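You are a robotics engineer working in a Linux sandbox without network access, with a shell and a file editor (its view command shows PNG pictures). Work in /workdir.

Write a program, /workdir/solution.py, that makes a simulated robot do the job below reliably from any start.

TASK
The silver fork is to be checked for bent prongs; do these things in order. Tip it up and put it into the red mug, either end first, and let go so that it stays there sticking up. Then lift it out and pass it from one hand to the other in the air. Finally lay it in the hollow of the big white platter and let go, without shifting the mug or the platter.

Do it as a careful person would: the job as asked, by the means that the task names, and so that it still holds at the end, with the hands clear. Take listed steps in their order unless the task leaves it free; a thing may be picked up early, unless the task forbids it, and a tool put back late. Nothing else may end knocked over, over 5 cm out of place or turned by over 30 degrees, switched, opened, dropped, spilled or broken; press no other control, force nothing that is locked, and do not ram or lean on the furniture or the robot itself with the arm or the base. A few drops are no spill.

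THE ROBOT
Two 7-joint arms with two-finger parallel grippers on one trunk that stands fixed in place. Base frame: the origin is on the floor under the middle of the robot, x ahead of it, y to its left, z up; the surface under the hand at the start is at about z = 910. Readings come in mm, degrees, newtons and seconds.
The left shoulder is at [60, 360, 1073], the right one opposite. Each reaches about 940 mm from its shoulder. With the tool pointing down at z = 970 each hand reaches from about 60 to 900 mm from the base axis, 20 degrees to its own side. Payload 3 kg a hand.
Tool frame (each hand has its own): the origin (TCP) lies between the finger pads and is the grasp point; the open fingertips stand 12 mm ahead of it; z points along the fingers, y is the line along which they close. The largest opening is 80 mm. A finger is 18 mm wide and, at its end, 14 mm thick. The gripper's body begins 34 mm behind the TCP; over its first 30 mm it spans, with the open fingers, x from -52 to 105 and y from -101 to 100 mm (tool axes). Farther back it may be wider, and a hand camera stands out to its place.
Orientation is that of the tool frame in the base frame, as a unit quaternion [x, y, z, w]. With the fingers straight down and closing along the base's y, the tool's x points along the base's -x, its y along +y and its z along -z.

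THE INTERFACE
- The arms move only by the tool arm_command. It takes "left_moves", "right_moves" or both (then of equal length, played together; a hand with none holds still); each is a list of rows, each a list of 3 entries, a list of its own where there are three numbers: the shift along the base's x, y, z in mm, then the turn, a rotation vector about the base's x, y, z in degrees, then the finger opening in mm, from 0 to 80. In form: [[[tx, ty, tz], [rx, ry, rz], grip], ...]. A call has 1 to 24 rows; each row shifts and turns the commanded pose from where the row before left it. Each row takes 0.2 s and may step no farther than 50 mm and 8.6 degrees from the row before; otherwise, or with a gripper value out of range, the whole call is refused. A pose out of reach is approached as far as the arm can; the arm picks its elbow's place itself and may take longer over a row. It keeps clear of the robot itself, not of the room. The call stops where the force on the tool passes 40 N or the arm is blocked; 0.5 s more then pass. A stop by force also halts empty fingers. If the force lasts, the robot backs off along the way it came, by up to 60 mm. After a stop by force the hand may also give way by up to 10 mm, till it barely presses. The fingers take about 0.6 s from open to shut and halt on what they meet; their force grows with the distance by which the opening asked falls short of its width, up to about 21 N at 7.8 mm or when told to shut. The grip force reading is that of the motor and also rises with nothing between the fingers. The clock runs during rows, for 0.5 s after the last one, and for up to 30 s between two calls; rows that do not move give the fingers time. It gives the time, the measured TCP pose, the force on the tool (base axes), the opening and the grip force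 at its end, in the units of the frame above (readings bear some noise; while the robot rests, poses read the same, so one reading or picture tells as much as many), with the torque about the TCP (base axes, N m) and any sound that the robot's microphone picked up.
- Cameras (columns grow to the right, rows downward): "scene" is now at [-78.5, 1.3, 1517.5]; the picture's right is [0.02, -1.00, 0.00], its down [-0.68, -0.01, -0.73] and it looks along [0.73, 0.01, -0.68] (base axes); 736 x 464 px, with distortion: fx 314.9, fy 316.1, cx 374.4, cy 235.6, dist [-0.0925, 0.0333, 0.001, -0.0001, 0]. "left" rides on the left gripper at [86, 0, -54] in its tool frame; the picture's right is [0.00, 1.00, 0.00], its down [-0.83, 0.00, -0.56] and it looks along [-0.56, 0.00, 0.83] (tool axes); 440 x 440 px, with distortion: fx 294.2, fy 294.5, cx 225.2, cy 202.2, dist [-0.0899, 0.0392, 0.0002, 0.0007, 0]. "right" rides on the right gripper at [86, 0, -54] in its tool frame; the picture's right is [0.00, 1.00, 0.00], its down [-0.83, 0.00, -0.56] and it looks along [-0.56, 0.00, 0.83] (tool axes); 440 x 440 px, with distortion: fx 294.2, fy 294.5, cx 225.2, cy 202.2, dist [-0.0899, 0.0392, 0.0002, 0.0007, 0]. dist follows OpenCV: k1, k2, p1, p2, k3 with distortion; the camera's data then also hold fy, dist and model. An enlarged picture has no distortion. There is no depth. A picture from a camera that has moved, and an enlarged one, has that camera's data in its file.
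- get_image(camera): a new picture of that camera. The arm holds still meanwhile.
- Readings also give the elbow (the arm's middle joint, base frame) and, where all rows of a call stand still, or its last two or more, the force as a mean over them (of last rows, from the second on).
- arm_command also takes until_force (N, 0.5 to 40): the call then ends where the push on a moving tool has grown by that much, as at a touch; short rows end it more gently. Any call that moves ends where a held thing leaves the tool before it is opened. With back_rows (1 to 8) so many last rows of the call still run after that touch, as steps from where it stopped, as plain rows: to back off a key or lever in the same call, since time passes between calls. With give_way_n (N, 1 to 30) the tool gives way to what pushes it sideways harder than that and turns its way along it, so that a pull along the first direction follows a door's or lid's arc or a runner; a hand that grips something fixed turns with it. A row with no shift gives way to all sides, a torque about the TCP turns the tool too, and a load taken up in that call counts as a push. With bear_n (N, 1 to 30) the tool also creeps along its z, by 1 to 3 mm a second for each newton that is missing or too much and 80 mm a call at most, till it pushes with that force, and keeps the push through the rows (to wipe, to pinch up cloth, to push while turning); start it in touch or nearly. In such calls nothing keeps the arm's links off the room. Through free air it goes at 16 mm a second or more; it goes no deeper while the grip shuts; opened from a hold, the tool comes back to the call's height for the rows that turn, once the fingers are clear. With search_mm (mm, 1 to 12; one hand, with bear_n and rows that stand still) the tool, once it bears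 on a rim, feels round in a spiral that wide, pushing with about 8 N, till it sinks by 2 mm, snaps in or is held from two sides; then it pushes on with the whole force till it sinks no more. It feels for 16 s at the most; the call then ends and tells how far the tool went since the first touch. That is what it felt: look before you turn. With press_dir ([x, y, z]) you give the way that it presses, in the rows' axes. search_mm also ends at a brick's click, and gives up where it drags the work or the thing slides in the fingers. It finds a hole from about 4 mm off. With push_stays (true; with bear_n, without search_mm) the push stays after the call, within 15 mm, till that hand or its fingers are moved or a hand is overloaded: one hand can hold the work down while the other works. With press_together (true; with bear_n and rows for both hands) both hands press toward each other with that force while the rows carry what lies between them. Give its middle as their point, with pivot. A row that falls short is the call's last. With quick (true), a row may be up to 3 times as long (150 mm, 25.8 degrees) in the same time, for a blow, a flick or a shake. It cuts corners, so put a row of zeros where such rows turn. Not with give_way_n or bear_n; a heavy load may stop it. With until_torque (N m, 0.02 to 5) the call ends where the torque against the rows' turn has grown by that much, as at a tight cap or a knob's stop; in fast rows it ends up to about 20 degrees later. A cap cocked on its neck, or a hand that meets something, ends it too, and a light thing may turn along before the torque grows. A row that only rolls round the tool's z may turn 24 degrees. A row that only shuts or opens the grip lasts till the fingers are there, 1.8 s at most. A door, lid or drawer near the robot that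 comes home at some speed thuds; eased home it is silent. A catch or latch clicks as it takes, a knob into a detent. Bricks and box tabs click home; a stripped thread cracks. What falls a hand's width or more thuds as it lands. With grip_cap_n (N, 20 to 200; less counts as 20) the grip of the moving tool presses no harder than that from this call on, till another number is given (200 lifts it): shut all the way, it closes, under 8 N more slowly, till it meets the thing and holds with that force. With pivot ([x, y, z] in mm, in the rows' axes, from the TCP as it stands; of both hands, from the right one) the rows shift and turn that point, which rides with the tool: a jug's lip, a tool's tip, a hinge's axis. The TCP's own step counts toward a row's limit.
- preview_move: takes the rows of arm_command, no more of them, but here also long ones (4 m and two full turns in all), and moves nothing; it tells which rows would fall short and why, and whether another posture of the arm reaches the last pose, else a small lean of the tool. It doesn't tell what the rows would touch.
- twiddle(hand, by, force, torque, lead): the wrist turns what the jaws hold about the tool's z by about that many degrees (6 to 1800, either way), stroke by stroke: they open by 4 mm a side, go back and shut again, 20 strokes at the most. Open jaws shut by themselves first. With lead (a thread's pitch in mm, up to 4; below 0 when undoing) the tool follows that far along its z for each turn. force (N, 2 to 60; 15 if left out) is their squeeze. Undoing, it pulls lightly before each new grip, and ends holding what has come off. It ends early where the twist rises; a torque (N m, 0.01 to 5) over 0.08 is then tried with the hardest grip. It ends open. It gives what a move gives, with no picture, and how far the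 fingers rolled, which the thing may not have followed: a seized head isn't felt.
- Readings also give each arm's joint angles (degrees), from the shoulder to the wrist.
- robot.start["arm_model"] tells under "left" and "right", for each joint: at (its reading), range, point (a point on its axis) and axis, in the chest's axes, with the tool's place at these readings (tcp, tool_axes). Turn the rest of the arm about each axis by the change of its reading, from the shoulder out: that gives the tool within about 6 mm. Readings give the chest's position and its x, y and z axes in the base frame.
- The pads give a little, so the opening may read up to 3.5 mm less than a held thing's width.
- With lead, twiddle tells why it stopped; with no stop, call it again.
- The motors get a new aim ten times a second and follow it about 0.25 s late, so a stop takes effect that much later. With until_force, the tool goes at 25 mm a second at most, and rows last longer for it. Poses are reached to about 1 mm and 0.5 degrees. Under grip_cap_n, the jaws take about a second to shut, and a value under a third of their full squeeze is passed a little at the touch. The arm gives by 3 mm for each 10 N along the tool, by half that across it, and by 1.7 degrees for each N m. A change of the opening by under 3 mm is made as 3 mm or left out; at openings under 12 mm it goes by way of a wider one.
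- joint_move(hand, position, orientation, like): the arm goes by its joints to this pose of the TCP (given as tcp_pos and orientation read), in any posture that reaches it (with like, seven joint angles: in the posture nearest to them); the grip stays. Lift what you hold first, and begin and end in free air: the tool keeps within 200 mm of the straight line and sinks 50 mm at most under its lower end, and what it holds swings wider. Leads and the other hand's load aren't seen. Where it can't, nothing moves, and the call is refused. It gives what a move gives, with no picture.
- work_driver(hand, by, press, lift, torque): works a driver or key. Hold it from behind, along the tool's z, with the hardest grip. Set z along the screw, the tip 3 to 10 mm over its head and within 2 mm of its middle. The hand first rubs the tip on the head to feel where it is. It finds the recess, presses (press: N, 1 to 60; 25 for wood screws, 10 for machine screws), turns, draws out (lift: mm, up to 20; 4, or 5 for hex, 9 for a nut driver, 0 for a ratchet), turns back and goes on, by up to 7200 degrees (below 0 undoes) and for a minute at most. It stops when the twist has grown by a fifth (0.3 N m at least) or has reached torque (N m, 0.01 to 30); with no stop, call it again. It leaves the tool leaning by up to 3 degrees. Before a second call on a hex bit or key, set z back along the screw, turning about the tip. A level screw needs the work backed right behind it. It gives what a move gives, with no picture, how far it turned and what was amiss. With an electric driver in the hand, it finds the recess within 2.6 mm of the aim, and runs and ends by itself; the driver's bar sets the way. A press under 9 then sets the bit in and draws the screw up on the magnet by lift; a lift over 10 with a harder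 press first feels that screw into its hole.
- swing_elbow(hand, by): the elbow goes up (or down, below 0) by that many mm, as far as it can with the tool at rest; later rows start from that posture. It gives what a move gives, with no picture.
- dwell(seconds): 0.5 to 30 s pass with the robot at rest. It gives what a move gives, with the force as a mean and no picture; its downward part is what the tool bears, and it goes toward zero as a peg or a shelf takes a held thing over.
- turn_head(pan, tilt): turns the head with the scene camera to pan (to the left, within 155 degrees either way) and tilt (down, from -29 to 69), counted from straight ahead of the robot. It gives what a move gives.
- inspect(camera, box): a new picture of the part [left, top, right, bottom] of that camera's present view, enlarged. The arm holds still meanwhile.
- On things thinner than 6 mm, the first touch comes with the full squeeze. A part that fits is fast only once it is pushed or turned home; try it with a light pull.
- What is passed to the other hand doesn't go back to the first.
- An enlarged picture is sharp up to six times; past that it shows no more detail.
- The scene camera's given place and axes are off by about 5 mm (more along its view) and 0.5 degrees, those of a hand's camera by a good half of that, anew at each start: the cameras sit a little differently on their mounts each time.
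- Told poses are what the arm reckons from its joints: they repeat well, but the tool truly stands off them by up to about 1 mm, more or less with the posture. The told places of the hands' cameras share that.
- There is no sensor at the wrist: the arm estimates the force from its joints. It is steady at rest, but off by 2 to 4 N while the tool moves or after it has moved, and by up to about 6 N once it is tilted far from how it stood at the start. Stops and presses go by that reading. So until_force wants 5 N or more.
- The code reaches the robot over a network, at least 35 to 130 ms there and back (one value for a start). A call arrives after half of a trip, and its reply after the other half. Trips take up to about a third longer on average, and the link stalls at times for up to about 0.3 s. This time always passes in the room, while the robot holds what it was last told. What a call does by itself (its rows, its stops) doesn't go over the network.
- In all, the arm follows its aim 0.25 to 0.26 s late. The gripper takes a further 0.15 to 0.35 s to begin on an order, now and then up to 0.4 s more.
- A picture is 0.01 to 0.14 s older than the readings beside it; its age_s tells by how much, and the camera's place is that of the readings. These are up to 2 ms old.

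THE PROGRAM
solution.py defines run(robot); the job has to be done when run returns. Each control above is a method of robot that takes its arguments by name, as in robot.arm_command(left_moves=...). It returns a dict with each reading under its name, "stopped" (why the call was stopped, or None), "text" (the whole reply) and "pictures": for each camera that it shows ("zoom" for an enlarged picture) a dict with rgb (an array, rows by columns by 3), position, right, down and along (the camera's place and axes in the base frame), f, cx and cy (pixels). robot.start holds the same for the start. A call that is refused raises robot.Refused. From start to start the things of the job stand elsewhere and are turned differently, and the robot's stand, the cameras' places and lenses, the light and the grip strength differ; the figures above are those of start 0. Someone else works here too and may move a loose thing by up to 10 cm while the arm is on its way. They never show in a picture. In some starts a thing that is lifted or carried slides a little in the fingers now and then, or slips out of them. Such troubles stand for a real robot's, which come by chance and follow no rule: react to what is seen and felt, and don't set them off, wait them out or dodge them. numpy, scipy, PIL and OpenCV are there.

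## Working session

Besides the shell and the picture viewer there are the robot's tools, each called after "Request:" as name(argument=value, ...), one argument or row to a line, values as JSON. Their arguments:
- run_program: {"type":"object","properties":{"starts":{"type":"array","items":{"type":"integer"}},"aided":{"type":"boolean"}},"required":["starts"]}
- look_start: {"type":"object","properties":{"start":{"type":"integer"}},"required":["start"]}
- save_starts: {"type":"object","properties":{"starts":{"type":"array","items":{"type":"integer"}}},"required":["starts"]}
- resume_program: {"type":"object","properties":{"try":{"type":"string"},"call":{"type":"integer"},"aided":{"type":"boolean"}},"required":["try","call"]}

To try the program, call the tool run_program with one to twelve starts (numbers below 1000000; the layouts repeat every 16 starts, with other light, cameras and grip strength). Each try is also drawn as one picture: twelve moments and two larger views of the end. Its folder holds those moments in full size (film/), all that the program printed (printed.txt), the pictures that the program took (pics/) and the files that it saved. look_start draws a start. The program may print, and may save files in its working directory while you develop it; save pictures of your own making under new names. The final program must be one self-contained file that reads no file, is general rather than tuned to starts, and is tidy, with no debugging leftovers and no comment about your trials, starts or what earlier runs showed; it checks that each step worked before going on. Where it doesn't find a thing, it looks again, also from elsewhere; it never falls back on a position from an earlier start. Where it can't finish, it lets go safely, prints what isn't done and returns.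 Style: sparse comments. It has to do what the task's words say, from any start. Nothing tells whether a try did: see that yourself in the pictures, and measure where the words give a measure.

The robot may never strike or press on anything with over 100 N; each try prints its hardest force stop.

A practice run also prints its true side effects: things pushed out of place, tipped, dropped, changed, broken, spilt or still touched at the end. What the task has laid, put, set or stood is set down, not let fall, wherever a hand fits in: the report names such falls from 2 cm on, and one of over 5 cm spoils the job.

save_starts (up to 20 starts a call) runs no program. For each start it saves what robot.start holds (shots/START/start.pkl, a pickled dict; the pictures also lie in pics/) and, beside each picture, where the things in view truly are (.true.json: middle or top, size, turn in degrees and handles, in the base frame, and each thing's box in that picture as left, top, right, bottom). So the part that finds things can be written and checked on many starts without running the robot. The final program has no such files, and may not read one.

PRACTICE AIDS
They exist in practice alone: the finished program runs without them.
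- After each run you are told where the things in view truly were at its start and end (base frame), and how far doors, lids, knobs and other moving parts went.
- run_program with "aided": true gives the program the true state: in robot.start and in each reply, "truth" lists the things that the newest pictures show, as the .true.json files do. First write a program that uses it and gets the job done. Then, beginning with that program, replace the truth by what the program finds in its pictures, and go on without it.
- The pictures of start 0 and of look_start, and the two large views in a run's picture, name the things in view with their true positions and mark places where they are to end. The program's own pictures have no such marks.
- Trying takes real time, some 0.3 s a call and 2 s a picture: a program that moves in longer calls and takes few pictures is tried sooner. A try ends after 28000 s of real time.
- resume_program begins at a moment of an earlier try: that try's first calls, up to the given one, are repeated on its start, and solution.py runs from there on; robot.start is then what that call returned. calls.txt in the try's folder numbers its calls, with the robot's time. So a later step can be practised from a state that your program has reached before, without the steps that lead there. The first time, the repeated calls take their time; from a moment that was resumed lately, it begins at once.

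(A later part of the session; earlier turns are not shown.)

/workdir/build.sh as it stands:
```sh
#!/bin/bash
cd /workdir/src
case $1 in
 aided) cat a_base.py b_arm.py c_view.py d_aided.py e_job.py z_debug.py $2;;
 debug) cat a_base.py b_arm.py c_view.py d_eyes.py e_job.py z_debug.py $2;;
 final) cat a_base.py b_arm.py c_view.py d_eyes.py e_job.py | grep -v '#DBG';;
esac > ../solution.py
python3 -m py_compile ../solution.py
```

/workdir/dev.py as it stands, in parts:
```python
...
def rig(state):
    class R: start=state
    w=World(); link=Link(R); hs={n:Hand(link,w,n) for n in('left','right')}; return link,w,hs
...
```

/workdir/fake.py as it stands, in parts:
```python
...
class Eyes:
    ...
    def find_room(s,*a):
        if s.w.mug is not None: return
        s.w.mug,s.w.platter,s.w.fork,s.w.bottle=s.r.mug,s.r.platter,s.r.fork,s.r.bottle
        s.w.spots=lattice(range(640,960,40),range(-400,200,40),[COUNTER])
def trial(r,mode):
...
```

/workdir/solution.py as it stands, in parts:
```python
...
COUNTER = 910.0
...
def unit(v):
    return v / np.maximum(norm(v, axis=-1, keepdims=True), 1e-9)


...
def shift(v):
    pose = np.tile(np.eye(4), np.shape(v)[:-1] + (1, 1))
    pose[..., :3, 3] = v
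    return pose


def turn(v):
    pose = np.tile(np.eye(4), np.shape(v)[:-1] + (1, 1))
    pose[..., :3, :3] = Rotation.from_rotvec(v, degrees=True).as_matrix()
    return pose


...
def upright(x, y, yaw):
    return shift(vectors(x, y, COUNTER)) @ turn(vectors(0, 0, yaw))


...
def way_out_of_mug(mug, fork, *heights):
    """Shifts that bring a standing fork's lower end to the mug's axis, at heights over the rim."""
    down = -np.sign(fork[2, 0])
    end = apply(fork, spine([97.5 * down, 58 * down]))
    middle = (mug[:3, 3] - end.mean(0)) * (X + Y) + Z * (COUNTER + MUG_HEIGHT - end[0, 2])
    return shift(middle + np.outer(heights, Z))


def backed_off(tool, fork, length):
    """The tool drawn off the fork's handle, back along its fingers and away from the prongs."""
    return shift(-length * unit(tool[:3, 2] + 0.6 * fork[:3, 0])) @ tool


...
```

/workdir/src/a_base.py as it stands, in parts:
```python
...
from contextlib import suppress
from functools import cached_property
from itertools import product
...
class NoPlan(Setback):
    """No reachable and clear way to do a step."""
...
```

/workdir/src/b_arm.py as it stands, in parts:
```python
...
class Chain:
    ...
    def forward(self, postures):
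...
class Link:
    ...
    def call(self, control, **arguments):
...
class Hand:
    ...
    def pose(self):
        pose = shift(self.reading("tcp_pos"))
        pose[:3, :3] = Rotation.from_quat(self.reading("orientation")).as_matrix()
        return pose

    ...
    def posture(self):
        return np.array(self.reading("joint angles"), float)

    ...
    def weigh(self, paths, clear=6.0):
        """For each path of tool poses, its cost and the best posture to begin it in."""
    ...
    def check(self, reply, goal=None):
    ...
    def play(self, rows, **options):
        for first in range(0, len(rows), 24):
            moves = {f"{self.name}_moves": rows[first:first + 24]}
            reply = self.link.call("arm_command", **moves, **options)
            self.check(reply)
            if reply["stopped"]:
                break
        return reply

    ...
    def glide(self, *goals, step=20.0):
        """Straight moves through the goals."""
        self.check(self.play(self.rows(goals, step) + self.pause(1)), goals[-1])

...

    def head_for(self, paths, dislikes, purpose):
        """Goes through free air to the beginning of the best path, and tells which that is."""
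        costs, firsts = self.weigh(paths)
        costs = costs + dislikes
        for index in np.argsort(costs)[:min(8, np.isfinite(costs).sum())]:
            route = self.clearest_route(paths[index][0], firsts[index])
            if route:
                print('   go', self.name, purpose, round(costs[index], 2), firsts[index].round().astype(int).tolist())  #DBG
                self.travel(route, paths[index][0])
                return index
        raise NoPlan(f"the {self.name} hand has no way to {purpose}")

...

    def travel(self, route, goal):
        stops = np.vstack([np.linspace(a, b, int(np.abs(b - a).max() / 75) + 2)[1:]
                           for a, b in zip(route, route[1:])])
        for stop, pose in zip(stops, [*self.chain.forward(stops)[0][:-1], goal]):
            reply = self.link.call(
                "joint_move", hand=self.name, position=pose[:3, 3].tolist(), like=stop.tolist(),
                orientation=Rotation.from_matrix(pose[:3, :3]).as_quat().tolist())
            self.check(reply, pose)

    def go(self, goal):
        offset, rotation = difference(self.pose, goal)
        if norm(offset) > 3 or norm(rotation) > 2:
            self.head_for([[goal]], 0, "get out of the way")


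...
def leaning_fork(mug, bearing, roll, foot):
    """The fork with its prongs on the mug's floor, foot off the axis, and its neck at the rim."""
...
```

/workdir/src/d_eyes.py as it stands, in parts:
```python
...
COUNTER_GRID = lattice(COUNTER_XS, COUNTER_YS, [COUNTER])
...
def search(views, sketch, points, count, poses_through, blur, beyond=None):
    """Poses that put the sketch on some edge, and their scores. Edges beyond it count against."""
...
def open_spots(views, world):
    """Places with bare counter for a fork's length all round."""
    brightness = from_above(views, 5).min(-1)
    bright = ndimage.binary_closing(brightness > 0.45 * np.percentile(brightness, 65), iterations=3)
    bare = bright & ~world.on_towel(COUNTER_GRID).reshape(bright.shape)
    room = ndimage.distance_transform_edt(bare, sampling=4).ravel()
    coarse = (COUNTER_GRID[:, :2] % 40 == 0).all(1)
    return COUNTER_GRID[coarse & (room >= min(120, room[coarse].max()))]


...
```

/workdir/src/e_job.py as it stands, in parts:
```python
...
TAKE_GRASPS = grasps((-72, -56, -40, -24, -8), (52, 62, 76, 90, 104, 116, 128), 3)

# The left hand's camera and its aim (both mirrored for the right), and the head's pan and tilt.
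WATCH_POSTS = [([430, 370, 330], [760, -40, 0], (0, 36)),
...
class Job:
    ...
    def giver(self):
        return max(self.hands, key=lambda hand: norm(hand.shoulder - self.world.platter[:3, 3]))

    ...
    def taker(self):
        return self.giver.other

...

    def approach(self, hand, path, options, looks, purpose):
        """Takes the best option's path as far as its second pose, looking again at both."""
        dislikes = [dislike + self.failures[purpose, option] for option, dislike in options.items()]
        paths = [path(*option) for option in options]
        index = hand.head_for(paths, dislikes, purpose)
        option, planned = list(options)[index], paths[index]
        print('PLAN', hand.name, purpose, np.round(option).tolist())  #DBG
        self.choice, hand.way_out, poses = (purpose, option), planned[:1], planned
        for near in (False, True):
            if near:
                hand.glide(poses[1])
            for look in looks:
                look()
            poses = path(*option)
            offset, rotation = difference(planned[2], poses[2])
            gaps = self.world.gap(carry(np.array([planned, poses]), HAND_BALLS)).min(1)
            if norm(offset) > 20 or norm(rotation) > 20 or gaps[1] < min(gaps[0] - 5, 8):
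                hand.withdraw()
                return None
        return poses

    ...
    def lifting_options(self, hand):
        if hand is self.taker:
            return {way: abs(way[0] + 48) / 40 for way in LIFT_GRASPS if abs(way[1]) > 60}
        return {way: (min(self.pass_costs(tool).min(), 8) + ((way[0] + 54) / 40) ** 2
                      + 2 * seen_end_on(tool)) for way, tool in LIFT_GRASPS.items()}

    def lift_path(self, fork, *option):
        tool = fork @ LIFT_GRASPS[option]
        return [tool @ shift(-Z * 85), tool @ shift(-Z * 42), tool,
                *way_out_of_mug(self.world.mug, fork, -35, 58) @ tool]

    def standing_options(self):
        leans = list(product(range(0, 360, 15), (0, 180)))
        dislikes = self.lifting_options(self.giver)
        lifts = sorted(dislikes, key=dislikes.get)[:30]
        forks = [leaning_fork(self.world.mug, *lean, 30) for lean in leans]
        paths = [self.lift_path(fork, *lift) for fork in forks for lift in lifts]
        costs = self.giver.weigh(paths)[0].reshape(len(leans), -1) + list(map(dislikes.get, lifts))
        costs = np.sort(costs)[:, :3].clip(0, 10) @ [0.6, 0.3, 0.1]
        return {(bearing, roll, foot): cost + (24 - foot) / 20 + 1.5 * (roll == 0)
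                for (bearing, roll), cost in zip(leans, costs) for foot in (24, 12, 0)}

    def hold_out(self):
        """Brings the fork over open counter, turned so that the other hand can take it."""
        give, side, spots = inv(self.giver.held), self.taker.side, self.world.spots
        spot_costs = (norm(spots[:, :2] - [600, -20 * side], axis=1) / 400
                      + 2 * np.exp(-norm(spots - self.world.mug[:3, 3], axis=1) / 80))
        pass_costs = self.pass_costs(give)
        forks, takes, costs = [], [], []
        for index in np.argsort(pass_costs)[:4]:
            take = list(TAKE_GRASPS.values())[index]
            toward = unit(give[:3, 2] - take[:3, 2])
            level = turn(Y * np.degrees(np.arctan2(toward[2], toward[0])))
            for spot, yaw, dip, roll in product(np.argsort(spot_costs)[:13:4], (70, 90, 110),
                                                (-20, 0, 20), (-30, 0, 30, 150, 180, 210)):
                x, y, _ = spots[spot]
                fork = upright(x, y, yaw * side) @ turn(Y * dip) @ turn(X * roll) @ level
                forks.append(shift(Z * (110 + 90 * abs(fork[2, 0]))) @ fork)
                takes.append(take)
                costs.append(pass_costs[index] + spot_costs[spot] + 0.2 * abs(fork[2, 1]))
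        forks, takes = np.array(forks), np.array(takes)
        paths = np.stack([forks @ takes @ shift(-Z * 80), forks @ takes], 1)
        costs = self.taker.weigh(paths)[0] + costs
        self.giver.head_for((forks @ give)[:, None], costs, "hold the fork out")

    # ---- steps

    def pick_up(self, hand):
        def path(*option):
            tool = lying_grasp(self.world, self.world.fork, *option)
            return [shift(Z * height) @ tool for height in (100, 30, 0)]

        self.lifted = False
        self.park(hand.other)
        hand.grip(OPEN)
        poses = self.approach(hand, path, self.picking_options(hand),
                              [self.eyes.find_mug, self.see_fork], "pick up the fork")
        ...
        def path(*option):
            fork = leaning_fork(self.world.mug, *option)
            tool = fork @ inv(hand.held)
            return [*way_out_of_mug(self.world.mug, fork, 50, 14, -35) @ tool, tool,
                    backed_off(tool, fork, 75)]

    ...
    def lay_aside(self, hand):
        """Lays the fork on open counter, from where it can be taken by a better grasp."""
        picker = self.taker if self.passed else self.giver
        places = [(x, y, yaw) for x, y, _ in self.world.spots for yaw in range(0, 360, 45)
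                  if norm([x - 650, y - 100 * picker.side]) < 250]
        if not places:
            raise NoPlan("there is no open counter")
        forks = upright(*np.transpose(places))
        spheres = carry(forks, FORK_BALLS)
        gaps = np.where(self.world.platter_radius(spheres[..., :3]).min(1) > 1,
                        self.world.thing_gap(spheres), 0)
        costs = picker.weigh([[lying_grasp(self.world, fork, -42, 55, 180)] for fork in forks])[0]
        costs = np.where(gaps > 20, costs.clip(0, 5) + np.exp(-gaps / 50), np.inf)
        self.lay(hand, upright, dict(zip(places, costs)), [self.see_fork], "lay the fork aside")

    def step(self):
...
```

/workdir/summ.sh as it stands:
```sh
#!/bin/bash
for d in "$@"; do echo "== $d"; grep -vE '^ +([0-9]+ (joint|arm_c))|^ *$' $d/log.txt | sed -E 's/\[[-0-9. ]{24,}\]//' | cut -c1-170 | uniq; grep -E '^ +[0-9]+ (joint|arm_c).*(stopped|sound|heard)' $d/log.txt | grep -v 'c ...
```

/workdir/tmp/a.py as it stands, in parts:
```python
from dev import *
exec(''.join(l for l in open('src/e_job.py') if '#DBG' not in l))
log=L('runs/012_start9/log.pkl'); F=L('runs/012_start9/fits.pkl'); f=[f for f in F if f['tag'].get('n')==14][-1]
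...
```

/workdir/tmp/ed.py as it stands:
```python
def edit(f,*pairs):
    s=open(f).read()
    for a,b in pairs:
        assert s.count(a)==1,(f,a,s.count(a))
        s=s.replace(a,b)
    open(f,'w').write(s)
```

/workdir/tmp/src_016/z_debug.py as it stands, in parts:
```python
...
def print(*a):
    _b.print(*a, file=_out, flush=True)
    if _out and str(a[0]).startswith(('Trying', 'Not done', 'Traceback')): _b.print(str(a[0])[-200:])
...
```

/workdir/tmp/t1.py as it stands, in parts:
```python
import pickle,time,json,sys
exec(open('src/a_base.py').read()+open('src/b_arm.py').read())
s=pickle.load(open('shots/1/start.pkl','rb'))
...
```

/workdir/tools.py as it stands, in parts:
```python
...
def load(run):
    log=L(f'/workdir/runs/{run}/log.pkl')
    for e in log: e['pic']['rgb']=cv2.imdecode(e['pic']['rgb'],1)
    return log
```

```bash
cd /workdir && ./py - <<'E'
from tmp.ed import edit
edit('src/b_arm.py',
('''    def head_for(self, paths, dislikes, purpose):
        """Goes through free air to the beginning of the best path, and tells which that is."""
''','''    def choose(self, paths, dislikes, purpose):
        """The index of the best path, and a route through free air to its beginning."""
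'''),
('''                self.travel(route, paths[index][0])
                return index
''','''                return index, route
'''),
('''    def travel(self, route, goal):''','''    def swing(self, posture, pose, halvings=2):
        """A move by the joints. If it is refused, it is made in halves, and at last straight."""
        try:
            reply = self.link.call(
                "joint_move", hand=self.name, position=pose[:3, 3].tolist(), like=posture.tolist(),
                orientation=Rotation.from_matrix(pose[:3, :3]).as_quat().tolist())
        except Setback:
            if not halvings:
                return self.glide(pose)
            midway = (self.posture + posture) / 2
            self.swing(midway, self.chain.forward(midway[None])[0][0], halvings - 1)
            return self.swing(posture, pose, halvings - 1)
        return self.check(reply, pose)

    def travel(self, route, goal):'''),
('''            reply = self.link.call(
                "joint_move", hand=self.name, position=pose[:3, 3].tolist(), like=stop.tolist(),
                orientation=Rotation.from_matrix(pose[:3, :3]).as_quat().tolist())
            self.check(reply, pose)
''','''            self.swing(stop, pose)
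'''),
('''            self.head_for([[goal]], 0, "get out of the way")''','''            self.travel(self.choose([[goal]], 0, "get out of the way")[1], goal)'''))
edit('src/d_eyes.py',
('''    """Places with bare counter for a fork's length all round."""''','''    """Places with enough bare counter all round for the fork: x, y and how far it stretches."""'''),
('''    return COUNTER_GRID[coarse & (room >= min(120, room[coarse].max()))]''',
'''    spots = np.column_stack([COUNTER_GRID[:, :2], room])
    return spots[coarse & (room >= min(120, room[coarse].max()))]'''))
edit('src/e_job.py',
('''    def approach(self, hand, path, options, looks, purpose):
        """Takes the best option's path as far as its second pose, looking again at both."""
        dislikes = [dislike + self.failures[purpose, option] for option, dislike in options.items()]
        paths = [path(*option) for option in options]
        index = hand.head_for(paths, dislikes, purpose)
        option, planned = list(options)[index], paths[index]
        print('PLAN', hand.name, purpose, np.round(option).tolist())  #DBG
        self.choice, hand.way_out, poses = (purpose, option), planned[:1], planned
''','''    def head_for(self, hand, path, options, purpose):
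        """Goes to the beginning of the best option's path, and tells which option that is."""
        dislikes = [dislike + self.failures[purpose, option] for option, dislike in options.items()]
        index, route = hand.choose([path(*option) for option in options], dislikes, purpose)
        option = list(options)[index]
        print('PLAN', hand.name, purpose, np.round(option).tolist())  #DBG
        self.choice = purpose, option
        hand.travel(route, path(*option)[0])
        return option

    def approach(self, hand, path, options, looks, purpose):
        """Takes the best option's path as far as its second pose, looking again at both."""
        option = self.head_for(hand, path, options, purpose)
        planned = poses = path(*option)
        hand.way_out = planned[:1]
'''),
('''        places = [(x, y, yaw) for x, y, _ in self.world.spots for yaw in range(0, 360, 45)
                  if norm([x - 650, y - 100 * picker.side]) < 250]
''','''        places = {(x, y, yaw): 20 * np.exp(-room / 40) for x, y, room in self.world.spots
                  for yaw in range(0, 360, 45) if norm([x - 650, y - 100 * picker.side]) < 250}
'''),
('''        forks = upright(*np.transpose(places))''','''        forks = upright(*np.transpose(list(places)))'''),
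('''np.exp(-gaps / 50), np.inf)
''','''np.exp(-gaps / 50), np.inf)
        costs += list(places.values())
'''))
s=open('src/e_job.py').read()
a=s.index('    def hold_out(self):'); b=s.index('    # ---- steps')
s=s[:a]+'''    def hold_out(self):
        """Brings the fork over open counter, turned so that the other hand can take it."""
        def fork_at(take, spot, yaw, dip, roll):
            toward = unit(give[:3, 2] - takes[take][:3, 2])
            level = turn(Y * np.degrees(np.arctan2(toward[2], toward[0])))
            fork = upright(*spots[spot], yaw * side) @ turn(Y * dip) @ turn(X * roll) @ level
            return shift(Z * (110 + 90 * abs(fork[2, 0]))) @ fork

        give, takes = inv(self.giver.held), np.array(list(TAKE_GRASPS.values()))
        side, spots, pass_costs = self.taker.side, self.world.spots[:, :2], self.pass_costs(give)
        spot_costs = (norm(spots - [600, -20 * side], axis=1) / 400
                      + 2 * np.exp(-norm(spots - self.world.mug[:2, 3], axis=1) / 80))
        options = list(product(np.argsort(pass_costs)[:4], np.argsort(spot_costs)[:13:4],
                               (70, 90, 110), (-20, 0, 20), (-30, 0, 30, 150, 180, 210)))
        forks = np.array([fork_at(*option) for option in options])
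        take, spot = np.transpose(options)[:2]
        tools = forks @ takes[take]
        costs = self.taker.weigh(np.stack([tools @ shift(-Z * 80), tools], 1))[0]
        costs += pass_costs[take] + spot_costs[spot] + 0.2 * np.abs(forks[:, 2, 1])
        self.head_for(self.giver, lambda *option: [fork_at(*option) @ give],
                      dict(zip(options, costs)), "hold the fork out")

'''+s[b:]
open('src/e_job.py','w').write(s)
edit('fake.py',("range(-400,200,40),[COUNTER])","range(-400,200,40),[160])"))
E
./build.sh final; ./py tmp/lint.py; awk 'length>100' solution.py; ./py fake.py 0 1 12 3 7 | cut -c1-400
```

```text
once: []
Counter({100: 7})
1 OK 16  r:pick 0.17[-42,55,180,0] r:stand 5.74[210,0,24] r:lift 3.2[-72,-20,0] r:hold 2.89[34,10,90,0,0] l:take 3.02[-24,52,180] l:lay 1.34[14,180]
12 OK 16  r:pick 0.22[-42,55,180,0] r:stand 5.98[210,0,24] r:lift 3.87[-72,-20,0] r:hold 3.18[34,10,90,0,0] l:take 3.38[-24,52,180] l:lay 1.73[-14,-20]
7 OK 17  r:pick 0.74[-42,75,180,0] r:stand 4.91[225,0,0] r:lift 1.09[-72,0,180] r:hold 1.3[40,10,110,-20,0] l:take 1.02[-24,90,180] l:lay 0.13[0,180]
3 OK 18  r:pick 0.26[-42,55,180,0] r:stand 3.75[225,0,24] r:lift 1.82[-72,20,180] r:hold 1.91[53,10,90,0,0] l:take 1.71[-8,128,0] l:lay 0.37[0,0]
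```

```bash
cd /workdir && ./py - <<'E'
from tmp.ed import edit
edit('src/e_job.py',
('''# The left hand's camera and its aim''','''# Costs of the standing fork's roll and foot: the steeper and steadier it stands, the better.
STANCES = {(180, 24): 0, (180, 12): 0.6, (180, 0): 1.2, (0, 12): 1.5, (0, 0): 1.9, (0, 24): 2.8}

# The left hand's camera and its aim'''),
('''        forks = [leaning_fork(self.world.mug, *lean, 30) for lean in leans]
''','''        forks = [leaning_fork(self.world.mug, bearing, roll, 30 if roll else 16)
                 for bearing, roll in leans]
'''),
('''        costs = np.sort(costs)[:, :3].clip(0, 10) @ [0.6, 0.3, 0.1]
        return {(bearing, roll, foot): cost + (24 - foot) / 20 + 1.5 * (roll == 0)
                for (bearing, roll), cost in zip(leans, costs) for foot in (24, 12, 0)}
''','''        costs = np.sort(costs)[:, :3].clip(0, 10) @ [0.6, 0.3, 0.1]
        return {(bearing, roll, foot): cost + STANCES[roll, foot]
                for (bearing, roll), cost in zip(leans, costs) for foot in (24, 12, 0)}
'''))
E
./build.sh final; ./py fake.py 0 0 1 2 3 4 5 6 7 8 9 10 11 12 13 14 15 | cut -c1-300 | sort -n
```

```text
0 OK 17  r:pick 0.98[-42,75,0,0] r:stand 2.94[165,0,12] r:lift 0.98[-72,0,0] r:hold 1.72[42,13,70,20,0] l:take 0.9[-24,116,0] l:lay 0.29[0,180]
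1 OK 14  r:pick 0.17[-42,55,180,0] r:stand 8.3[210,0,12] r:lift 3.18[-72,-20,0] r:hold 2.89[34,10,110,0,0] l:take 2.81[-24,52,180] l:lay 1.36[14,180]
2 OK 18  r:pick 0.24[-42,55,180,0] r:stand 1.82[270,180,24] r:lift 1.3[-72,-75,180] r:hold 1.41[40,10,90,-20,0] l:take 1.09[-24,90,180] l:lay 0.24[0,0]
3 OK 18  r:pick 0.26[-42,55,180,0] r:stand 7.07[225,0,12] r:lift 1.99[-72,20,180] r:hold 1.91[53,10,90,0,0] l:take 1.71[-8,128,0] l:lay 0.37[0,0]
4 OK 14  r:pick 0.1[-42,55,180,0] r:stand 4.05[225,0,12] r:lift 1.98[-72,0,180] r:hold 2.08[53,10,90,0,0] l:take 1.8[-8,128,0] l:lay 0.96[-14,180]
5 OK 19  r:pick 0.11[-42,55,180,0] r:stand 3.08[225,0,12] r:lift 0.99[-72,0,180] r:hold 0.9[40,10,110,-20,0] l:take 0.72[-24,90,180] l:lay 0.14[0,0]
6 OK 23  r:pick 0.24[-42,55,180,0] r:stand 2.93[255,0,12] r:lift 1.01[-72,0,180] r:hold 1.11[40,10,110,-20,0] l:take 0.85[-24,90,180] l:lay 0.26[0,180]
7 OK 21  r:pick 0.74[-42,75,180,0] r:stand 4.14[210,0,0] r:lift 1.09[-72,0,180] r:hold 1.32[40,10,110,-20,0] l:take 1.02[-24,90,180] l:lay 0.13[0,180]
8 OK 17  r:pick 1.16[-42,55,180,0] r:stand 3.42[240,0,12] r:lift 1.4[-72,0,180] r:hold 1.63[43,10,90,0,0] l:take 1.31[-24,128,0] l:lay 0.34[0,180]
9 OK 18  r:pick 0.8[-42,55,180,0] r:stand 2.01[285,180,24] r:lift 1.32[-72,-75,180] r:hold 1.73[42,12,90,0,0] l:take 1.05[-24,116,0] l:lay 0.2[0,180]
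10 OK 18  r:pick 0.09[-42,55,180,0] r:stand 2.65[120,180,24] r:lift 2.39[-72,0,180] r:hold 2.88[43,11,90,20,0] l:take 2.39[-24,128,0] l:lay 0.42[0,180]
11 OK 20  r:pick 0.18[-42,55,180,0] r:stand 1.8[120,180,24] r:lift 1.2[-72,-75,180] r:hold 1.84[37,43,70,20,-30] l:take 0.96[-24,76,0] l:lay 0.31[0,180]
12 OK 17  r:pick 0.22[-42,55,180,0] r:stand 8.35[210,0,12] r:lift 3.72[-72,-20,0] r:hold 3.18[34,10,90,0,0] l:take 3.38[-24,52,180] l:lay 1.73[-14,-20]
13 OK 19  r:pick 0.6[-42,55,180,0] r:stand 1.85[120,180,24] r:lift 1.04[-72,0,180] r:hold 1.54[40,10,110,-20,-30] l:take 0.8[-24,90,180] l:lay 0.22[0,0]
14 OK 17  r:pick 0.85[-42,65,180,0] r:stand 4.31[225,0,12] r:lift 2.3[-72,0,180] r:hold 2.35[43,10,90,0,0] l:take 2.09[-24,128,0] l:lay 0.61[0,200]
15 OK 18  r:pick 0.08[-42,55,180,0] r:stand 3.66[255,0,12] r:lift 1.75[-72,0,180] r:hold 2.04[43,10,90,0,0] l:take 1.67[-24,128,0] l:lay 0.9[0,20]
```

```bash
cd /workdir && ./py - <<'E'
from tmp.ed import edit
s=open('src/e_job.py').read()
a=s.index('    def standing_options(self):'); b=s.index('    def hold_out(self):')
s=s[:a]+'''    def standing_path(self, hand, *option):
        fork = leaning_fork(self.world.mug, *option)
        tool = fork @ inv(hand.held)
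        return [*way_out_of_mug(self.world.mug, fork, 50, 14, -35) @ tool, tool,
                backed_off(tool, fork, 75)]

    def standing_options(self, hand):
        """The easiest ways to stand the fork, rated by how well it can then be lifted out."""
        every = [(bearing, *stance) for bearing, stance in product(range(0, 360, 15), STANCES)]
        efforts = hand.weigh([self.standing_path(hand, *option) for option in every])[0]
        options = [every[index] for index in np.argsort(efforts)[:50]]
        dislikes = self.lifting_options(self.giver)
        lifts = sorted(dislikes, key=dislikes.get)[:30]
        forks = [leaning_fork(self.world.mug, bearing, roll, 1.25 * foot)
                 for bearing, roll, foot in options]
        paths = [self.lift_path(fork, *lift) for fork in forks for lift in lifts]
        costs = self.giver.weigh(paths)[0].reshape(len(forks), -1) + list(map(dislikes.get, lifts))
        costs = np.sort(costs)[:, :3].clip(0, 10) @ [0.6, 0.3, 0.1]
        return {option: cost + STANCES[option[1:]] for option, cost in zip(options, costs)}

'''+s[b:]
open('src/e_job.py','w').write(s)
edit('src/e_job.py',
('''        def path(*option):
            fork = leaning_fork(self.world.mug, *option)
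            tool = fork @ inv(hand.held)
            return [*way_out_of_mug(self.world.mug, fork, 50, 14, -35) @ tool, tool,
                    backed_off(tool, fork, 75)]

        poses = self.approach(hand, path, self.standing_options(),
''','''        poses = self.approach(hand, partial(self.standing_path, hand), self.standing_options(hand),
'''),
('''        options = [every[index] for''','''        print('   feasible stands', np.isfinite(efforts).sum())  #DBG
        options = [every[index] for'''))
edit('src/a_base.py',('import cached_property','import cached_property, partial'))
E
./build.sh final; awk 'length>100' solution.py; ./py fake.py 0 0 1 2 3 4 5 6 7 8 9 10 11 12 13 14 15 | cut -c1-300 | sort -n
```

```text
0 OK 18  r:pick 0.98[-42,75,0,0]   feasible stands 50 r:stand 2.94[165,0,12] r:lift 0.98[-72,0,0] r:hold 1.72[42,13,70,20,0] l:take 0.9[-24,116,0] l:lay 0.29[0,180]
1 OK 16  r:pick 0.17[-42,55,180,0]   feasible stands 35 r:stand 7.04[210,0,24] r:lift 3.2[-72,-20,0] r:hold 2.89[34,10,90,0,0] l:take 3.02[-24,52,180] l:lay 1.34[14,180]
2 OK 19  r:pick 0.24[-42,55,180,0]   feasible stands 59 r:stand 1.83[105,180,24] r:lift 1.36[-72,0,180] r:hold 1.5[43,10,90,20,0] l:take 1.14[-24,128,0] l:lay 0.33[0,180]
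3 OK 20  r:pick 0.26[-42,55,180,0]   feasible stands 14 r:stand 5.05[225,0,24] r:lift 1.82[-72,20,180] r:hold 1.91[53,10,90,0,0] l:take 1.71[-8,128,0] l:lay 0.37[0,0]
4 OK 16  r:pick 0.1[-42,55,180,0]   feasible stands 18 r:stand 4.05[225,0,12] r:lift 1.98[-72,0,180] r:hold 2.08[53,10,90,0,0] l:take 1.8[-8,128,0] l:lay 0.96[-14,180]
5 OK 19  r:pick 0.11[-42,55,180,0]   feasible stands 20 r:stand 3.09[225,0,12] r:lift 0.99[-72,0,180] r:hold 0.9[40,10,110,-20,0] l:take 0.72[-24,90,180] l:lay 0.14[0,0]
6 OK 20  r:pick 0.24[-42,55,180,0]   feasible stands 52 r:stand 2.93[255,0,12] r:lift 1.01[-72,0,180] r:hold 1.11[40,10,110,-20,0] l:take 0.85[-24,90,180] l:lay 0.26[0,180]
7 OK 19  r:pick 0.74[-42,75,180,0]   feasible stands 12 r:stand 4.06[225,0,0] r:lift 1.09[-72,0,180] r:hold 1.3[40,10,110,-20,0] l:take 1.02[-24,90,180] l:lay 0.13[0,180]
8 OK 16  r:pick 1.16[-42,55,180,0]   feasible stands 33 r:stand 3.42[240,0,12] r:lift 1.4[-72,0,180] r:hold 1.63[43,10,90,0,0] l:take 1.31[-24,128,0] l:lay 0.34[0,180]
9 OK 19  r:pick 0.8[-42,55,180,0]   feasible stands 56 r:stand 2.24[120,180,24] r:lift 1.72[-72,0,180] r:hold 1.95[43,28,90,20,-30] l:take 1.09[-24,128,0] l:lay 0.36[0,0]
10 OK 19  r:pick 0.09[-42,55,180,0]   feasible stands 74 r:stand 2.65[120,180,24] r:lift 2.39[-72,0,180] r:hold 2.88[43,11,90,20,0] l:take 2.39[-24,128,0] l:lay 0.42[0,180]
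11 OK 17  r:pick 0.18[-42,55,180,0]   feasible stands 60 r:stand 1.8[120,180,24] r:lift 1.2[-72,-75,180] r:hold 1.84[37,43,70,20,-30] l:take 0.96[-24,76,0] l:lay 0.31[0,180]
12 OK 15  r:pick 0.22[-42,55,180,0]   feasible stands 34 r:stand 7.28[210,0,24] r:lift 3.87[-72,-20,0] r:hold 3.18[34,10,90,0,0] l:take 3.38[-24,52,180] l:lay 1.73[-14,-20]
13 OK 18  r:pick 0.6[-42,55,180,0]   feasible stands 57 r:stand 2.84[255,0,12] r:lift 0.93[-72,0,180] r:hold 1.15[40,10,110,-20,0] l:take 0.8[-24,90,180] l:lay 0.22[0,0]
14 OK 14  r:pick 0.85[-42,65,180,0]   feasible stands 14 r:stand 4.32[225,0,12] r:lift 2.3[-72,0,180] r:hold 2.35[43,10,90,0,0] l:take 2.09[-24,128,0] l:lay 0.61[0,200]
15 OK 17  r:pick 0.08[-42,55,180,0]   feasible stands 48 r:stand 3.67[255,0,12] r:lift 1.75[-72,0,180] r:hold 2.04[43,10,90,0,0] l:take 1.67[-24,128,0] l:lay 0.9[0,20]
```

```bash
cd /workdir && ./py - <<'E'
from tmp.ed import edit
edit('src/e_job.py',
('''        print('   feasible stands', np.isfinite(efforts).sum())  #DBG
        options = [every[index] for index in np.argsort(efforts)[:50]]
''','''        options = [option for option, effort in zip(every, efforts) if np.isfinite(effort)]
        if not options:
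            raise NoPlan(f"the {hand.name} hand cannot bring the fork into the mug")
'''),
('"""The easiest ways to stand the fork,','"""The ways to stand the fork,'))
E
./build.sh final; ./py fake.py 0 2 9 $(seq 16 47) | cut -c1-260 | sort -n; ./build.sh debug
```

```text
2 OK 19  r:pick 0.24[-42,55,180,0] r:stand 1.82[270,180,24] r:lift 1.3[-72,-75,180] r:hold 1.41[40,10,90,-20,0] l:take 1.09[-24,90,180] l:lay 0.24[0,0]
9 OK 18  r:pick 0.8[-42,55,180,0] r:stand 2.01[285,180,24] r:lift 1.32[-72,-75,180] r:hold 1.73[42,12,90,0,0] l:take 1.05[-24,116,0] l:lay 0.2[0,180]
16 OK 14  r:pick 0.52[-42,65,0,0] r:stand 2.89[165,0,12] r:lift 0.95[-72,0,0] r:hold 1.42[38,14,90,0,0] l:take 0.9[-24,116,0] l:lay 0.29[0,180]
17 OK 11  r:pick 0.53[-42,65,180,0] r:stand 6.73[210,0,12] r:lift 3.9[-72,-20,0] r:hold 3.59[34,10,110,0,0] l:take 3.52[-24,52,180] l:lay 1.11[0,160]
18 OK 22  r:pick 0.85[-42,65,180,0] r:stand 2.81[105,180,24] r:lift 2.35[-72,0,180] r:hold 2.49[43,10,90,20,0] l:take 2.13[-24,128,0] l:lay 0.36[0,180]
19 OK 20  r:pick 0.08[-42,55,180,0] r:stand 3.43[225,0,12] r:lift 1.57[-72,0,180] r:hold 1.33[43,10,90,0,0] l:take 1.04[-24,128,0] l:lay 0.35[0,0]
20 OK 16  r:pick 0.28[-42,55,180,0] r:stand 4.01[225,0,12] r:lift 1.98[-72,0,180] r:hold 2.08[53,10,90,0,0] l:take 1.8[-8,128,0] l:lay 0.96[-14,180]
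21 OK 18  r:pick 0.43[-42,65,180,0] r:stand 3.13[225,0,12] r:lift 0.99[-72,0,180] r:hold 0.9[40,10,110,-20,0] l:take 0.71[-24,90,180] l:lay 0.14[0,0]
22 OK 19  r:pick 0.05[-42,55,180,0] r:stand 3.57[240,0,12] r:lift 1.68[-72,0,180] r:hold 1.7[43,10,90,0,0] l:take 1.42[-24,128,0] l:lay 0.29[0,180]
23 OK 20  r:pick 0.13[-42,55,180,0] r:stand 3.09[255,0,12] r:lift 1.13[-72,0,180] r:hold 1.14[40,10,110,-20,0] l:take 0.86[-24,90,180] l:lay 0.18[0,180]
24 OK 22  r:pick 3.44[6,105,0,0] r:layaside 0.65[640.0,-320.0,135.0] r:pick 0.14[-42,55,180,0] r:stand 3.03[240,0,12] r:lift 1.04[-72,0,180] r:hold 1.0[40,10,110,-20,0] l:take 0.8[-24,90,180] l:lay 0.24[0,0]
25 OK 25  r:pick 0.23[-42,55,180,0] r:stand 1.42[120,180,24] r:lift 0.96[-72,0,180] r:hold 1.75[43,11,70,20,-30] l:take 1.03[-24,128,0] l:lay 0.36[0,0]
26 OK 21  r:pick 1.52[-22,75,180,0] r:stand 1.98[120,180,24] r:lift 1.12[-72,0,180] r:hold 1.6[43,11,90,20,0] l:take 1.11[-24,128,0] l:lay 0.26[0,180]
27 OK 23  r:pick 0.46[-42,65,0,0] r:stand 1.76[270,180,24] r:lift 1.02[-72,-20,0] r:hold 1.24[39,11,70,20,0] l:take 0.95[-24,90,0] l:lay 0.33[0,180]
28 OK 17  r:pick 0.11[-42,55,180,0] r:stand 7.55[210,0,24] r:lift 3.9[-72,-20,0] r:hold 3.14[34,10,90,0,0] l:take 3.37[-24,52,180] l:lay 1.73[-14,-20]
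29 OK 20  r:pick 1.04[-42,55,180,-20] r:stand 1.95[120,180,24] r:lift 1.14[-72,0,180] r:hold 1.58[43,10,70,20,-30] l:take 1.0[-24,128,0] l:lay 0.32[0,180]
30 OK 19  r:pick 1.52[-42,90,180,0] r:layaside 0.49[640.0,-320.0,270.0] r:pick 0.05[-42,55,180,0] r:stand 3.65[225,0,12] r:lift 1.6[-72,0,180] r:hold 1.65[43,10,90,0,0] l:take 1.39[-24,128,0] l:lay 0.61[0,200]
31 OK 15  r:pick 0.07[-42,55,180,0] r:stand 3.85[255,0,12] r:lift 1.95[-72,0,180] r:hold 2.07[43,10,90,0,0] l:take 1.67[-24,128,0] l:lay 0.9[0,20]
32 OK 19  r:pick 0.82[-42,65,0,0] r:stand 3.22[165,0,12] r:lift 1.29[-72,0,0] r:hold 1.98[43,13,70,20,0] l:take 1.16[-24,128,0] l:lay 0.53[0,180]
33 OK 16  r:pick 0.48[-42,65,180,0] r:stand 3.48[240,0,12] r:lift 1.48[-72,0,180] r:hold 1.72[43,10,90,0,0] l:take 1.4[-24,128,0] l:lay 0.59[0,0]
34 OK 21  r:pick 0.15[-42,55,180,0] r:stand 2.46[120,180,24] r:lift 1.89[-72,0,180] r:hold 2.2[40,10,110,-20,-30] l:take 1.76[-24,90,180] l:lay 0.27[0,0]
35 OK 19  r:pick 1.06[-42,75,180,0] r:stand 7.97[210,0,0] r:lift 2.08[-72,20,180] r:hold 1.85[53,10,90,0,0] l:take 1.65[-8,128,0] l:lay 0.37[0,0]
36 OK 16  r:pick 0.09[-42,55,180,0] r:stand 3.88[240,0,12] r:lift 1.93[-72,0,180] r:hold 2.13[53,10,90,0,0] l:take 1.83[-8,128,0] l:lay 0.96[-14,180]
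37 OK 21  r:pick 0.18[-42,55,180,0] r:stand 3.1[225,0,12] r:lift 1.0[-72,0,180] r:hold 0.91[40,10,110,-20,0] l:take 0.73[-24,90,180] l:lay 0.14[0,0]
38 OK 21  r:pick 0.14[-42,55,180,0] r:stand 1.49[120,180,24] r:lift 1.11[-72,0,180] r:hold 1.46[43,10,90,20,0] l:take 1.12[-24,128,0] l:lay 0.3[0,180]
39 OK 17  r:pick 0.57[-42,65,0,0] r:stand 2.77[150,0,12] r:lift 0.9[-72,0,0] r:hold 1.07[40,10,70,20,0] l:take 0.87[-24,90,180] l:lay 0.15[0,0]
40 OK 17  r:pick 1.79[-42,55,180,-40] r:stand 3.14[240,0,12] r:lift 1.1[-72,0,180] r:hold 1.29[40,10,110,-20,0] l:take 1.03[-24,90,180] l:lay 0.2[0,0]
41 OK 19  r:pick 0.53[-42,65,0,0] r:stand 2.79[165,0,12] r:lift 0.85[-72,0,0] r:hold 1.34[40,27,90,20,0] l:take 0.8[-24,90,180] l:lay 0.15[0,180]
42 OK 21  r:pick 0.13[-42,55,180,0] r:stand 3.04[120,180,24] r:lift 2.76[-72,0,180] r:hold 3.24[53,11,70,0,0] l:take 2.68[-8,128,0] l:lay 0.38[0,180]
43 OK 18  r:pick 1.25[-42,90,180,0] r:layaside 0.5[640.0,-320.0,135.0] r:pick 0.07[-42,55,180,0] r:stand 3.11[255,0,12] r:lift 1.21[-72,0,180] r:hold 1.36[40,10,110,-20,0] l:take 1.1[-24,90,180] l:lay 0.54[0,-20]
44 OK 11  r:pick 0.09[-42,55,180,0] r:stand 7.33[210,0,24] r:lift 3.89[-72,-20,0] r:hold 3.21[34,10,90,0,0] l:take 3.41[-24,52,180] l:lay 1.75[-14,-20]
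45 OK 15  r:pick 0.14[-42,55,180,0] r:stand 3.16[255,0,12] r:lift 1.22[-72,0,180] r:hold 1.48[43,10,90,0,0] l:take 1.06[-24,128,0] l:lay 0.33[0,180]
46 OK 12  r:pick 0.54[-42,55,180,0] r:stand 6.38[210,0,24] r:lift 2.81[-72,0,180] r:hold 2.7[43,10,90,0,0] l:take 2.46[-24,128,0] l:lay 0.61[0,200]
47 OK 15  r:pick 0.05[-42,55,180,0] r:stand 3.63[255,0,12] r:lift 1.75[-72,0,180] r:hold 2.04[43,10,90,0,0] l:take 1.67[-24,128,0] l:lay 0.9[0,20]
```

Request:
run_program(
  starts=[17,28,33,44,36,46],
  aided=true,
)

```text
start 17: the program ran to its end; ended at 169 s after 133 calls; force stops 0; side effects: none; picture: runs/021_start17/film.png
truly, at the start (base frame, mm): fork middle [622.0, -107.0, 921.0], turned 104.0 degrees; mug top [824.0, -162.0, 917.0], turned 112.0 degrees; serving platter middle [964.0, 137.0, 924.0], turned -170.0 degrees; mug middle [817.0, -145.0, 957.0], turned 112.0 degrees; tea towel middle [878.0, -393.0, 913.0], its own corners [[711.0, -279.0, 911.0], [713.0, -284.0, 913.0], [720.0, -283.0, 914.0], [724.0, -283.0, 916.0]], 27% lying open
truly, at the end (base frame, mm): fork middle [949.0, 134.0, 927.0], turned 10.0 degrees; mug top [824.0, -162.0, 917.0], turned 112.0 degrees; serving platter middle [964.0, 137.0, 924.0], turned -170.0 degrees; mug middle [817.0, -145.0, 957.0], turned 112.0 degrees
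truly, parts that move: top sink unit drawer slides from 0 (shut) to 475 (open) mm: 0 at the start, 0 to 0 on the way, 0 at the end; second sink unit drawer slides from 0 (shut) to 475 (open) mm: 0 at the start, 0 to 0 on the way, 0 at the end; tap spout turns from 0 (shut) to 60 (open) degrees: 0 at the start, 0 to 0 on the way, 0 at the end

start 28: the program ran to its end; ended at 173 s after 130 calls; force stops 0; side effects: none; picture: runs/021_start28/film.png
truly, at the start (base frame, mm): fork middle [638.0, -255.0, 921.0], turned -9.0 degrees; mug top [838.0, -245.0, 917.0], turned -39.0 degrees; serving platter middle [959.0, 93.0, 924.0], turned 19.0 degrees
truly, at the end (base frame, mm): fork middle [945.0, 88.0, 927.0], turned -2.0 degrees; mug top [838.0, -245.0, 917.0], turned -39.0 degrees; serving platter middle [959.0, 93.0, 924.0], turned 19.0 degrees; mug middle [852.0, -256.0, 957.0], turned -39.0 degrees
truly, parts that move: top sink unit drawer slides from 0 (shut) to 475 (open) mm: 0 at the start, 0 to 0 on the way, 0 at the end; second sink unit drawer slides from 0 (shut) to 475 (open) mm: 0 at the start, 0 to 0 on the way, 0 at the end; tap lever turns from 0 (shut) to 40 (open) degrees: 0 at the start, 0 to 0 on the way, 0 at the end; tap spout turns from 0 (shut) to 60 (open) degrees: 0 at the start, 0 to 0 on the way, 0 at the end

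start 33: the program ran to its end; ended at 166 s after 133 calls; force stops 0; side effects: none; picture: runs/021_start33/film.png
truly, at the start (base frame, mm): fork middle [622.0, -107.0, 921.0], turned 104.0 degrees; mug top [824.0, -162.0, 917.0], turned 112.0 degrees; serving platter middle [964.0, 137.0, 924.0], turned -170.0 degrees; mug middle [817.0, -145.0, 957.0], turned 112.0 degrees
truly, at the end (base frame, mm): fork middle [950.0, 133.0, 927.0], turned 10.0 degrees; mug top [824.0, -162.0, 917.0], turned 112.0 degrees; serving platter middle [964.0, 137.0, 924.0], turned -170.0 degrees; mug middle [817.0, -145.0, 957.0], turned 112.0 degrees
truly, parts that move: top sink unit drawer slides from 0 (shut) to 475 (open) mm: 0 at the start, 0 to 0 on the way, 0 at the end; second sink unit drawer slides from 0 (shut) to 475 (open) mm: 0 at the start, 0 to 0 on the way, 0 at the end

start 44: the program ran to its end; ended at 202 s after 166 calls; force stops 0; side effects: none; picture: runs/021_start44/film.png
truly, at the start (base frame, mm): fork middle [638.0, -255.0, 921.0], turned -9.0 degrees; mug top [838.0, -245.0, 917.0], turned -39.0 degrees; serving platter middle [959.0, 93.0, 924.0], turned 19.0 degrees; mug middle [852.0, -256.0, 957.0], turned -39.0 degrees; tea towel middle [828.0, -443.0, 913.0], its own corners [[661.0, -329.0, 911.0], [663.0, -334.0, 913.0], [670.0, -333.0, 914.0], [674.0, -333.0, 916.0]], 27% lying open; top sink unit drawer middle [774.0, -302.0, 786.0], slid to 0.0 (shut 0.0, open 475.0)
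truly, at the end (base frame, mm): fork middle [945.0, 87.0, 927.0], turned -1.0 degrees; mug top [838.0, -245.0, 917.0], turned -39.0 degrees; serving platter middle [959.0, 93.0, 924.0], turned 19.0 degrees; mug middle [852.0, -256.0, 957.0], turned -39.0 degrees
truly, parts that move: top sink unit drawer slides from 0 (shut) to 475 (open) mm: 0 at the start, 0 to 0 on the way, 0 at the end; second sink unit drawer slides from 0 (shut) to 475 (open) mm: 0 at the start, 0 to 0 on the way, 0 at the end; tap lever turns from 0 (shut) to 40 (open) degrees: 0 at the start, 0 to 0 on the way, 0 at the end; tap spout turns from 0 (shut) to 60 (open) degrees: 0 at the start, 0 to 0 on the way, 0 at the end
Trying again: the fork slipped out of the right hand.

start 36: the program ran to its end; ended at 231 s after 177 calls; force stops 0; side effects: none; picture: runs/021_start36/film.png
truly, at the start (base frame, mm): fork middle [629.0, -174.0, 921.0], turned 123.0 degrees; mug top [888.0, -175.0, 917.0], turned -48.0 degrees; serving platter middle [948.0, 225.0, 924.0], turned -1.0 degrees; mug middle [900.0, -188.0, 957.0], turned -48.0 degrees; tea towel middle [878.0, -393.0, 913.0], its own corners [[711.0, -279.0, 911.0], [713.0, -284.0, 913.0], [720.0, -283.0, 914.0], [724.0, -283.0, 916.0]], 27% lying open
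truly, at the end (base frame, mm): fork middle [933.0, 223.0, 927.0], turned 179.0 degrees; mug top [888.0, -175.0, 917.0], turned -48.0 degrees; serving platter middle [948.0, 225.0, 924.0], turned -1.0 degrees
truly, parts that move: top sink unit drawer slides from 0 (shut) to 475 (open) mm: 0 at the start, 0 to 0 on the way, 0 at the end; second sink unit drawer slides from 0 (shut) to 475 (open) mm: 0 at the start, 0 to 0 on the way, 0 at the end; third sink unit drawer slides from 0 (shut) to 475 (open) mm: 0 at the start, 0 to 0 on the way, 0 at the end; tap spout turns from 0 (shut) to 60 (open) degrees: 0 at the start, 0 to 0 on the way, 0 at the end; tap lever turns from 0 (shut) to 40 (open) degrees: 0 at the start, 0 to 0 on the way, 0 at the end
Trying again: the fork slipped out of the right hand.

start 46: the program ran to its end; ended at 171 s after 134 calls; force stops 0; side effects: none; picture: runs/021_start46/film.png
truly, at the start (base frame, mm): fork middle [683.0, -96.0, 921.0], turned -93.0 degrees; mug top [896.0, -177.0, 917.0], turned 151.0 degrees; serving platter middle [848.0, 144.0, 924.0], turned -90.0 degrees; mug middle [880.0, -168.0, 957.0], turned 151.0 degrees; tea towel middle [828.0, -393.0, 913.0], its own corners [[661.0, -279.0, 911.0], [663.0, -284.0, 913.0], [670.0, -283.0, 914.0], [674.0, -283.0, 916.0]], 27% lying open
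truly, at the end (base frame, mm): fork middle [847.0, 143.0, 927.0], turned 109.0 degrees; mug top [896.0, -177.0, 917.0], turned 151.0 degrees; serving platter middle [848.0, 144.0, 924.0], turned -90.0 degrees
truly, parts that move: top sink unit drawer slides from 0 (shut) to 475 (open) mm: 0 at the start, 0 to 0 on the way, 0 at the end; second sink unit drawer slides from 0 (shut) to 475 (open) mm: 0 at the start, 0 to 0 on the way, 0 at the end
```

```bash
cd /workdir && ./build.sh final; for s in 17 28 33 44 36 46; do echo == $s; ./summ.sh runs/021_start$s | grep -vE 'fit.*OK 0.[6-9]|^   go |rough' | cut -c1-170; done; grep -A2 REFUSED runs/021_start*/log.txt | cut -c1-150
```

```text
== 17
== runs/021_start17
PLAN right pick up the fork [-42, 55, 180, 0]
PLAN right stand the fork in the mug [210, 0, 12]
PLAN right lift the fork out [-62, -38, 0]
PLAN right hold the fork out [34, 4, 90, 0, 0]
PLAN left take the fork [-24, 52, 180]
PLAN left lay the fork in the platter [-14, 0]
cpu 59 pics 81
== 28
== runs/021_start28
PLAN right pick up the fork [-42, 55, 180, 0]
PLAN right stand the fork in the mug [210, 0, 12]
PLAN right lift the fork out [-62, -38, 0]
PLAN right hold the fork out [34, 5, 110, -20, 0]
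PLAN left take the fork [-24, 52, 180]
PLAN left lay the fork in the platter [14, 160]
cpu 59 pics 80
== 33
== runs/021_start33
PLAN right pick up the fork [-42, 55, 180, 0]
PLAN right stand the fork in the mug [210, 0, 12]
   fit 9 mug  OK 0.58 [ 825. -163.  910.] 110 err [-1, -1, 0, 0, 0, -2] 
PLAN right lift the fork out [-62, -38, 0]
PLAN right hold the fork out [34, 2, 90, 0, 0]
PLAN left take the fork [-24, 52, 180]
PLAN left lay the fork in the platter [14, 180]
   fit 24 platter  OK 0.57 [964. 137. 910.] -170 err [0, 0, 0, 0, 0, 0] 
cpu 60 pics 81
== 44
== runs/021_start44
PLAN right pick up the fork [-42, 55, 180, 0]
Trying again: the fork slipped out of the right hand.
PLAN right pick up the fork [-42, 55, 180, 0]
PLAN right stand the fork in the mug [210, 0, 12]
PLAN right lift the fork out [-62, -38, 0]
PLAN right hold the fork out [34, 5, 110, -20, 0]
PLAN left take the fork [-24, 52, 180]
PLAN left lay the fork in the platter [14, 160]
cpu 83 pics 106
   36 arm_c right t 47.8 [597.8, -249.0, 966.0] F [-3.8, -2.6, 0.3] w 0.0 | fork [636.0, -255.0, 921.0] -9.0 0 stopped in row 4 (right hand): the held thing left the tool
== 36
== runs/021_start36
PLAN right pick up the fork [-42, 55, 180, 0]
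PLAN right stand the fork in the mug [225, 0, 12]
Trying again: the fork slipped out of the right hand.
PLAN right pick up the fork [-42, 55, 180, 0]
PLAN right stand the fork in the mug [225, 0, 12]
PLAN right lift the fork out [-72, 0, 180]
PLAN right hold the fork out [53, 4, 90, 0, 0]
PLAN left take the fork [-8, 128, 0]
PLAN left lay the fork in the platter [-14, 180]
cpu 86 pics 110
   41 joint right t 58.7 [673.2, -194.4, 1041.7] F [0.9, -2.0, 0.4] w 0.0 | fork [700.0, -218.0, 922.0] 136.0 1 stopped (right hand): the held thing left the tool; the co
== 46
== runs/021_start46
PLAN right pick up the fork [-42, 65, 180, 0]
   fit 4 mug  OK 0.45 [ 896. -177.  910.] 150 err [0, 0, 0, 0, 0, -1] 
PLAN right stand the fork in the mug [225, 0, 12]
PLAN right lift the fork out [-72, 0, 180]
PLAN right hold the fork out [43, 4, 90, 0, 0]
PLAN left take the fork [-24, 128, 0]
PLAN left lay the fork in the platter [0, 20]
cpu 59 pics 86
runs/021_start17/log.txt:   107 joint_move REFUSED it found no way there; nothing moved
runs/021_start17/log.txt-   108 joint left t 148.0 [810.3, 96.9, 1074.6] [15, 35, 4, 74, 13, 50, -116] F [-0.8, 0.0, -2.1] w 8.1 | fork [824.0, 106.0,
runs/021_start17/log.txt-   109 joint left t 149.8 [901.8, 137.0, 1063.6] [21, 49, -7, 59, -18, 39, -142] F [-0.6, -0.3, -0.8] w 8.1 | fork [923.0, 14
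--
runs/021_start33/log.txt:   107 joint_move REFUSED it found no way there; nothing moved
runs/021_start33/log.txt-   108 joint left t 145.1 [810.5, 95.4, 1073.9] [15, 35, 3, 74, 13, 50, -116] F [-1.6, -1.2, -1.5] w 7.8 | fork [825.0, 105.0
runs/021_start33/log.txt-   109 joint left t 146.8 [902.3, 136.5, 1064.4] [21, 49, -7, 58, -18, 40, -142] F [0.0, -0.4, -1.7] w 7.8 | fork [924.0, 141
```

```bash
cd /workdir && cat > tmp/carry.py <<'E'
from dev import *
import re
for d in sorted(glob.glob('runs/01[349]_start*')+glob.glob('runs/021_start*')):
    log=load(d[5:]); link,w,hs=rig(log[0]['state']); T=log[-1]['truth']
    tw=np.array(T['tea towel']['centre']) if 'tea towel' in T else None
    last={}; pts=[]
    for l in open(d+'/log.txt'):
        m=re.match(r'\s+\d+ (joint|arm_c) (\w+) t \S+ \[.*?\] (\[.*?\]) F .* w (\S+) ',l)
        if m:
            q=eval(m[3])
            if m[1]=='joint' and m[2] in last and 1<float(m[4])<15: pts.append(hs[m[2]].chain.forward(np.linspace(last[m[2]],q,9))[0][:,:3,3])
            last[m[2]]=q
    p=np.vstack(pts); o=tw-[778,-493,913]
    L=sum(norm(np.diff(x,axis=0),axis=1).sum() for x in pts)
    print(d[5:],o[:2],'min',(p-o).min(0).round(),'max',(p-o).max(0).round(),'len',round(L))
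print([ (k,v.get('centre'),v.get('size')) for k,v in T.items() if re.search('sink$|counter|work|basin',k)], list(T))
E
./py tmp/carry.py
```

```text
Traceback (most recent call last):
  File "/workdir/tmp/carry.py", line 13, in <module>
    p=np.vstack(pts); o=tw-[778,-493,913]
ValueError: need at least one array to concatenate
```

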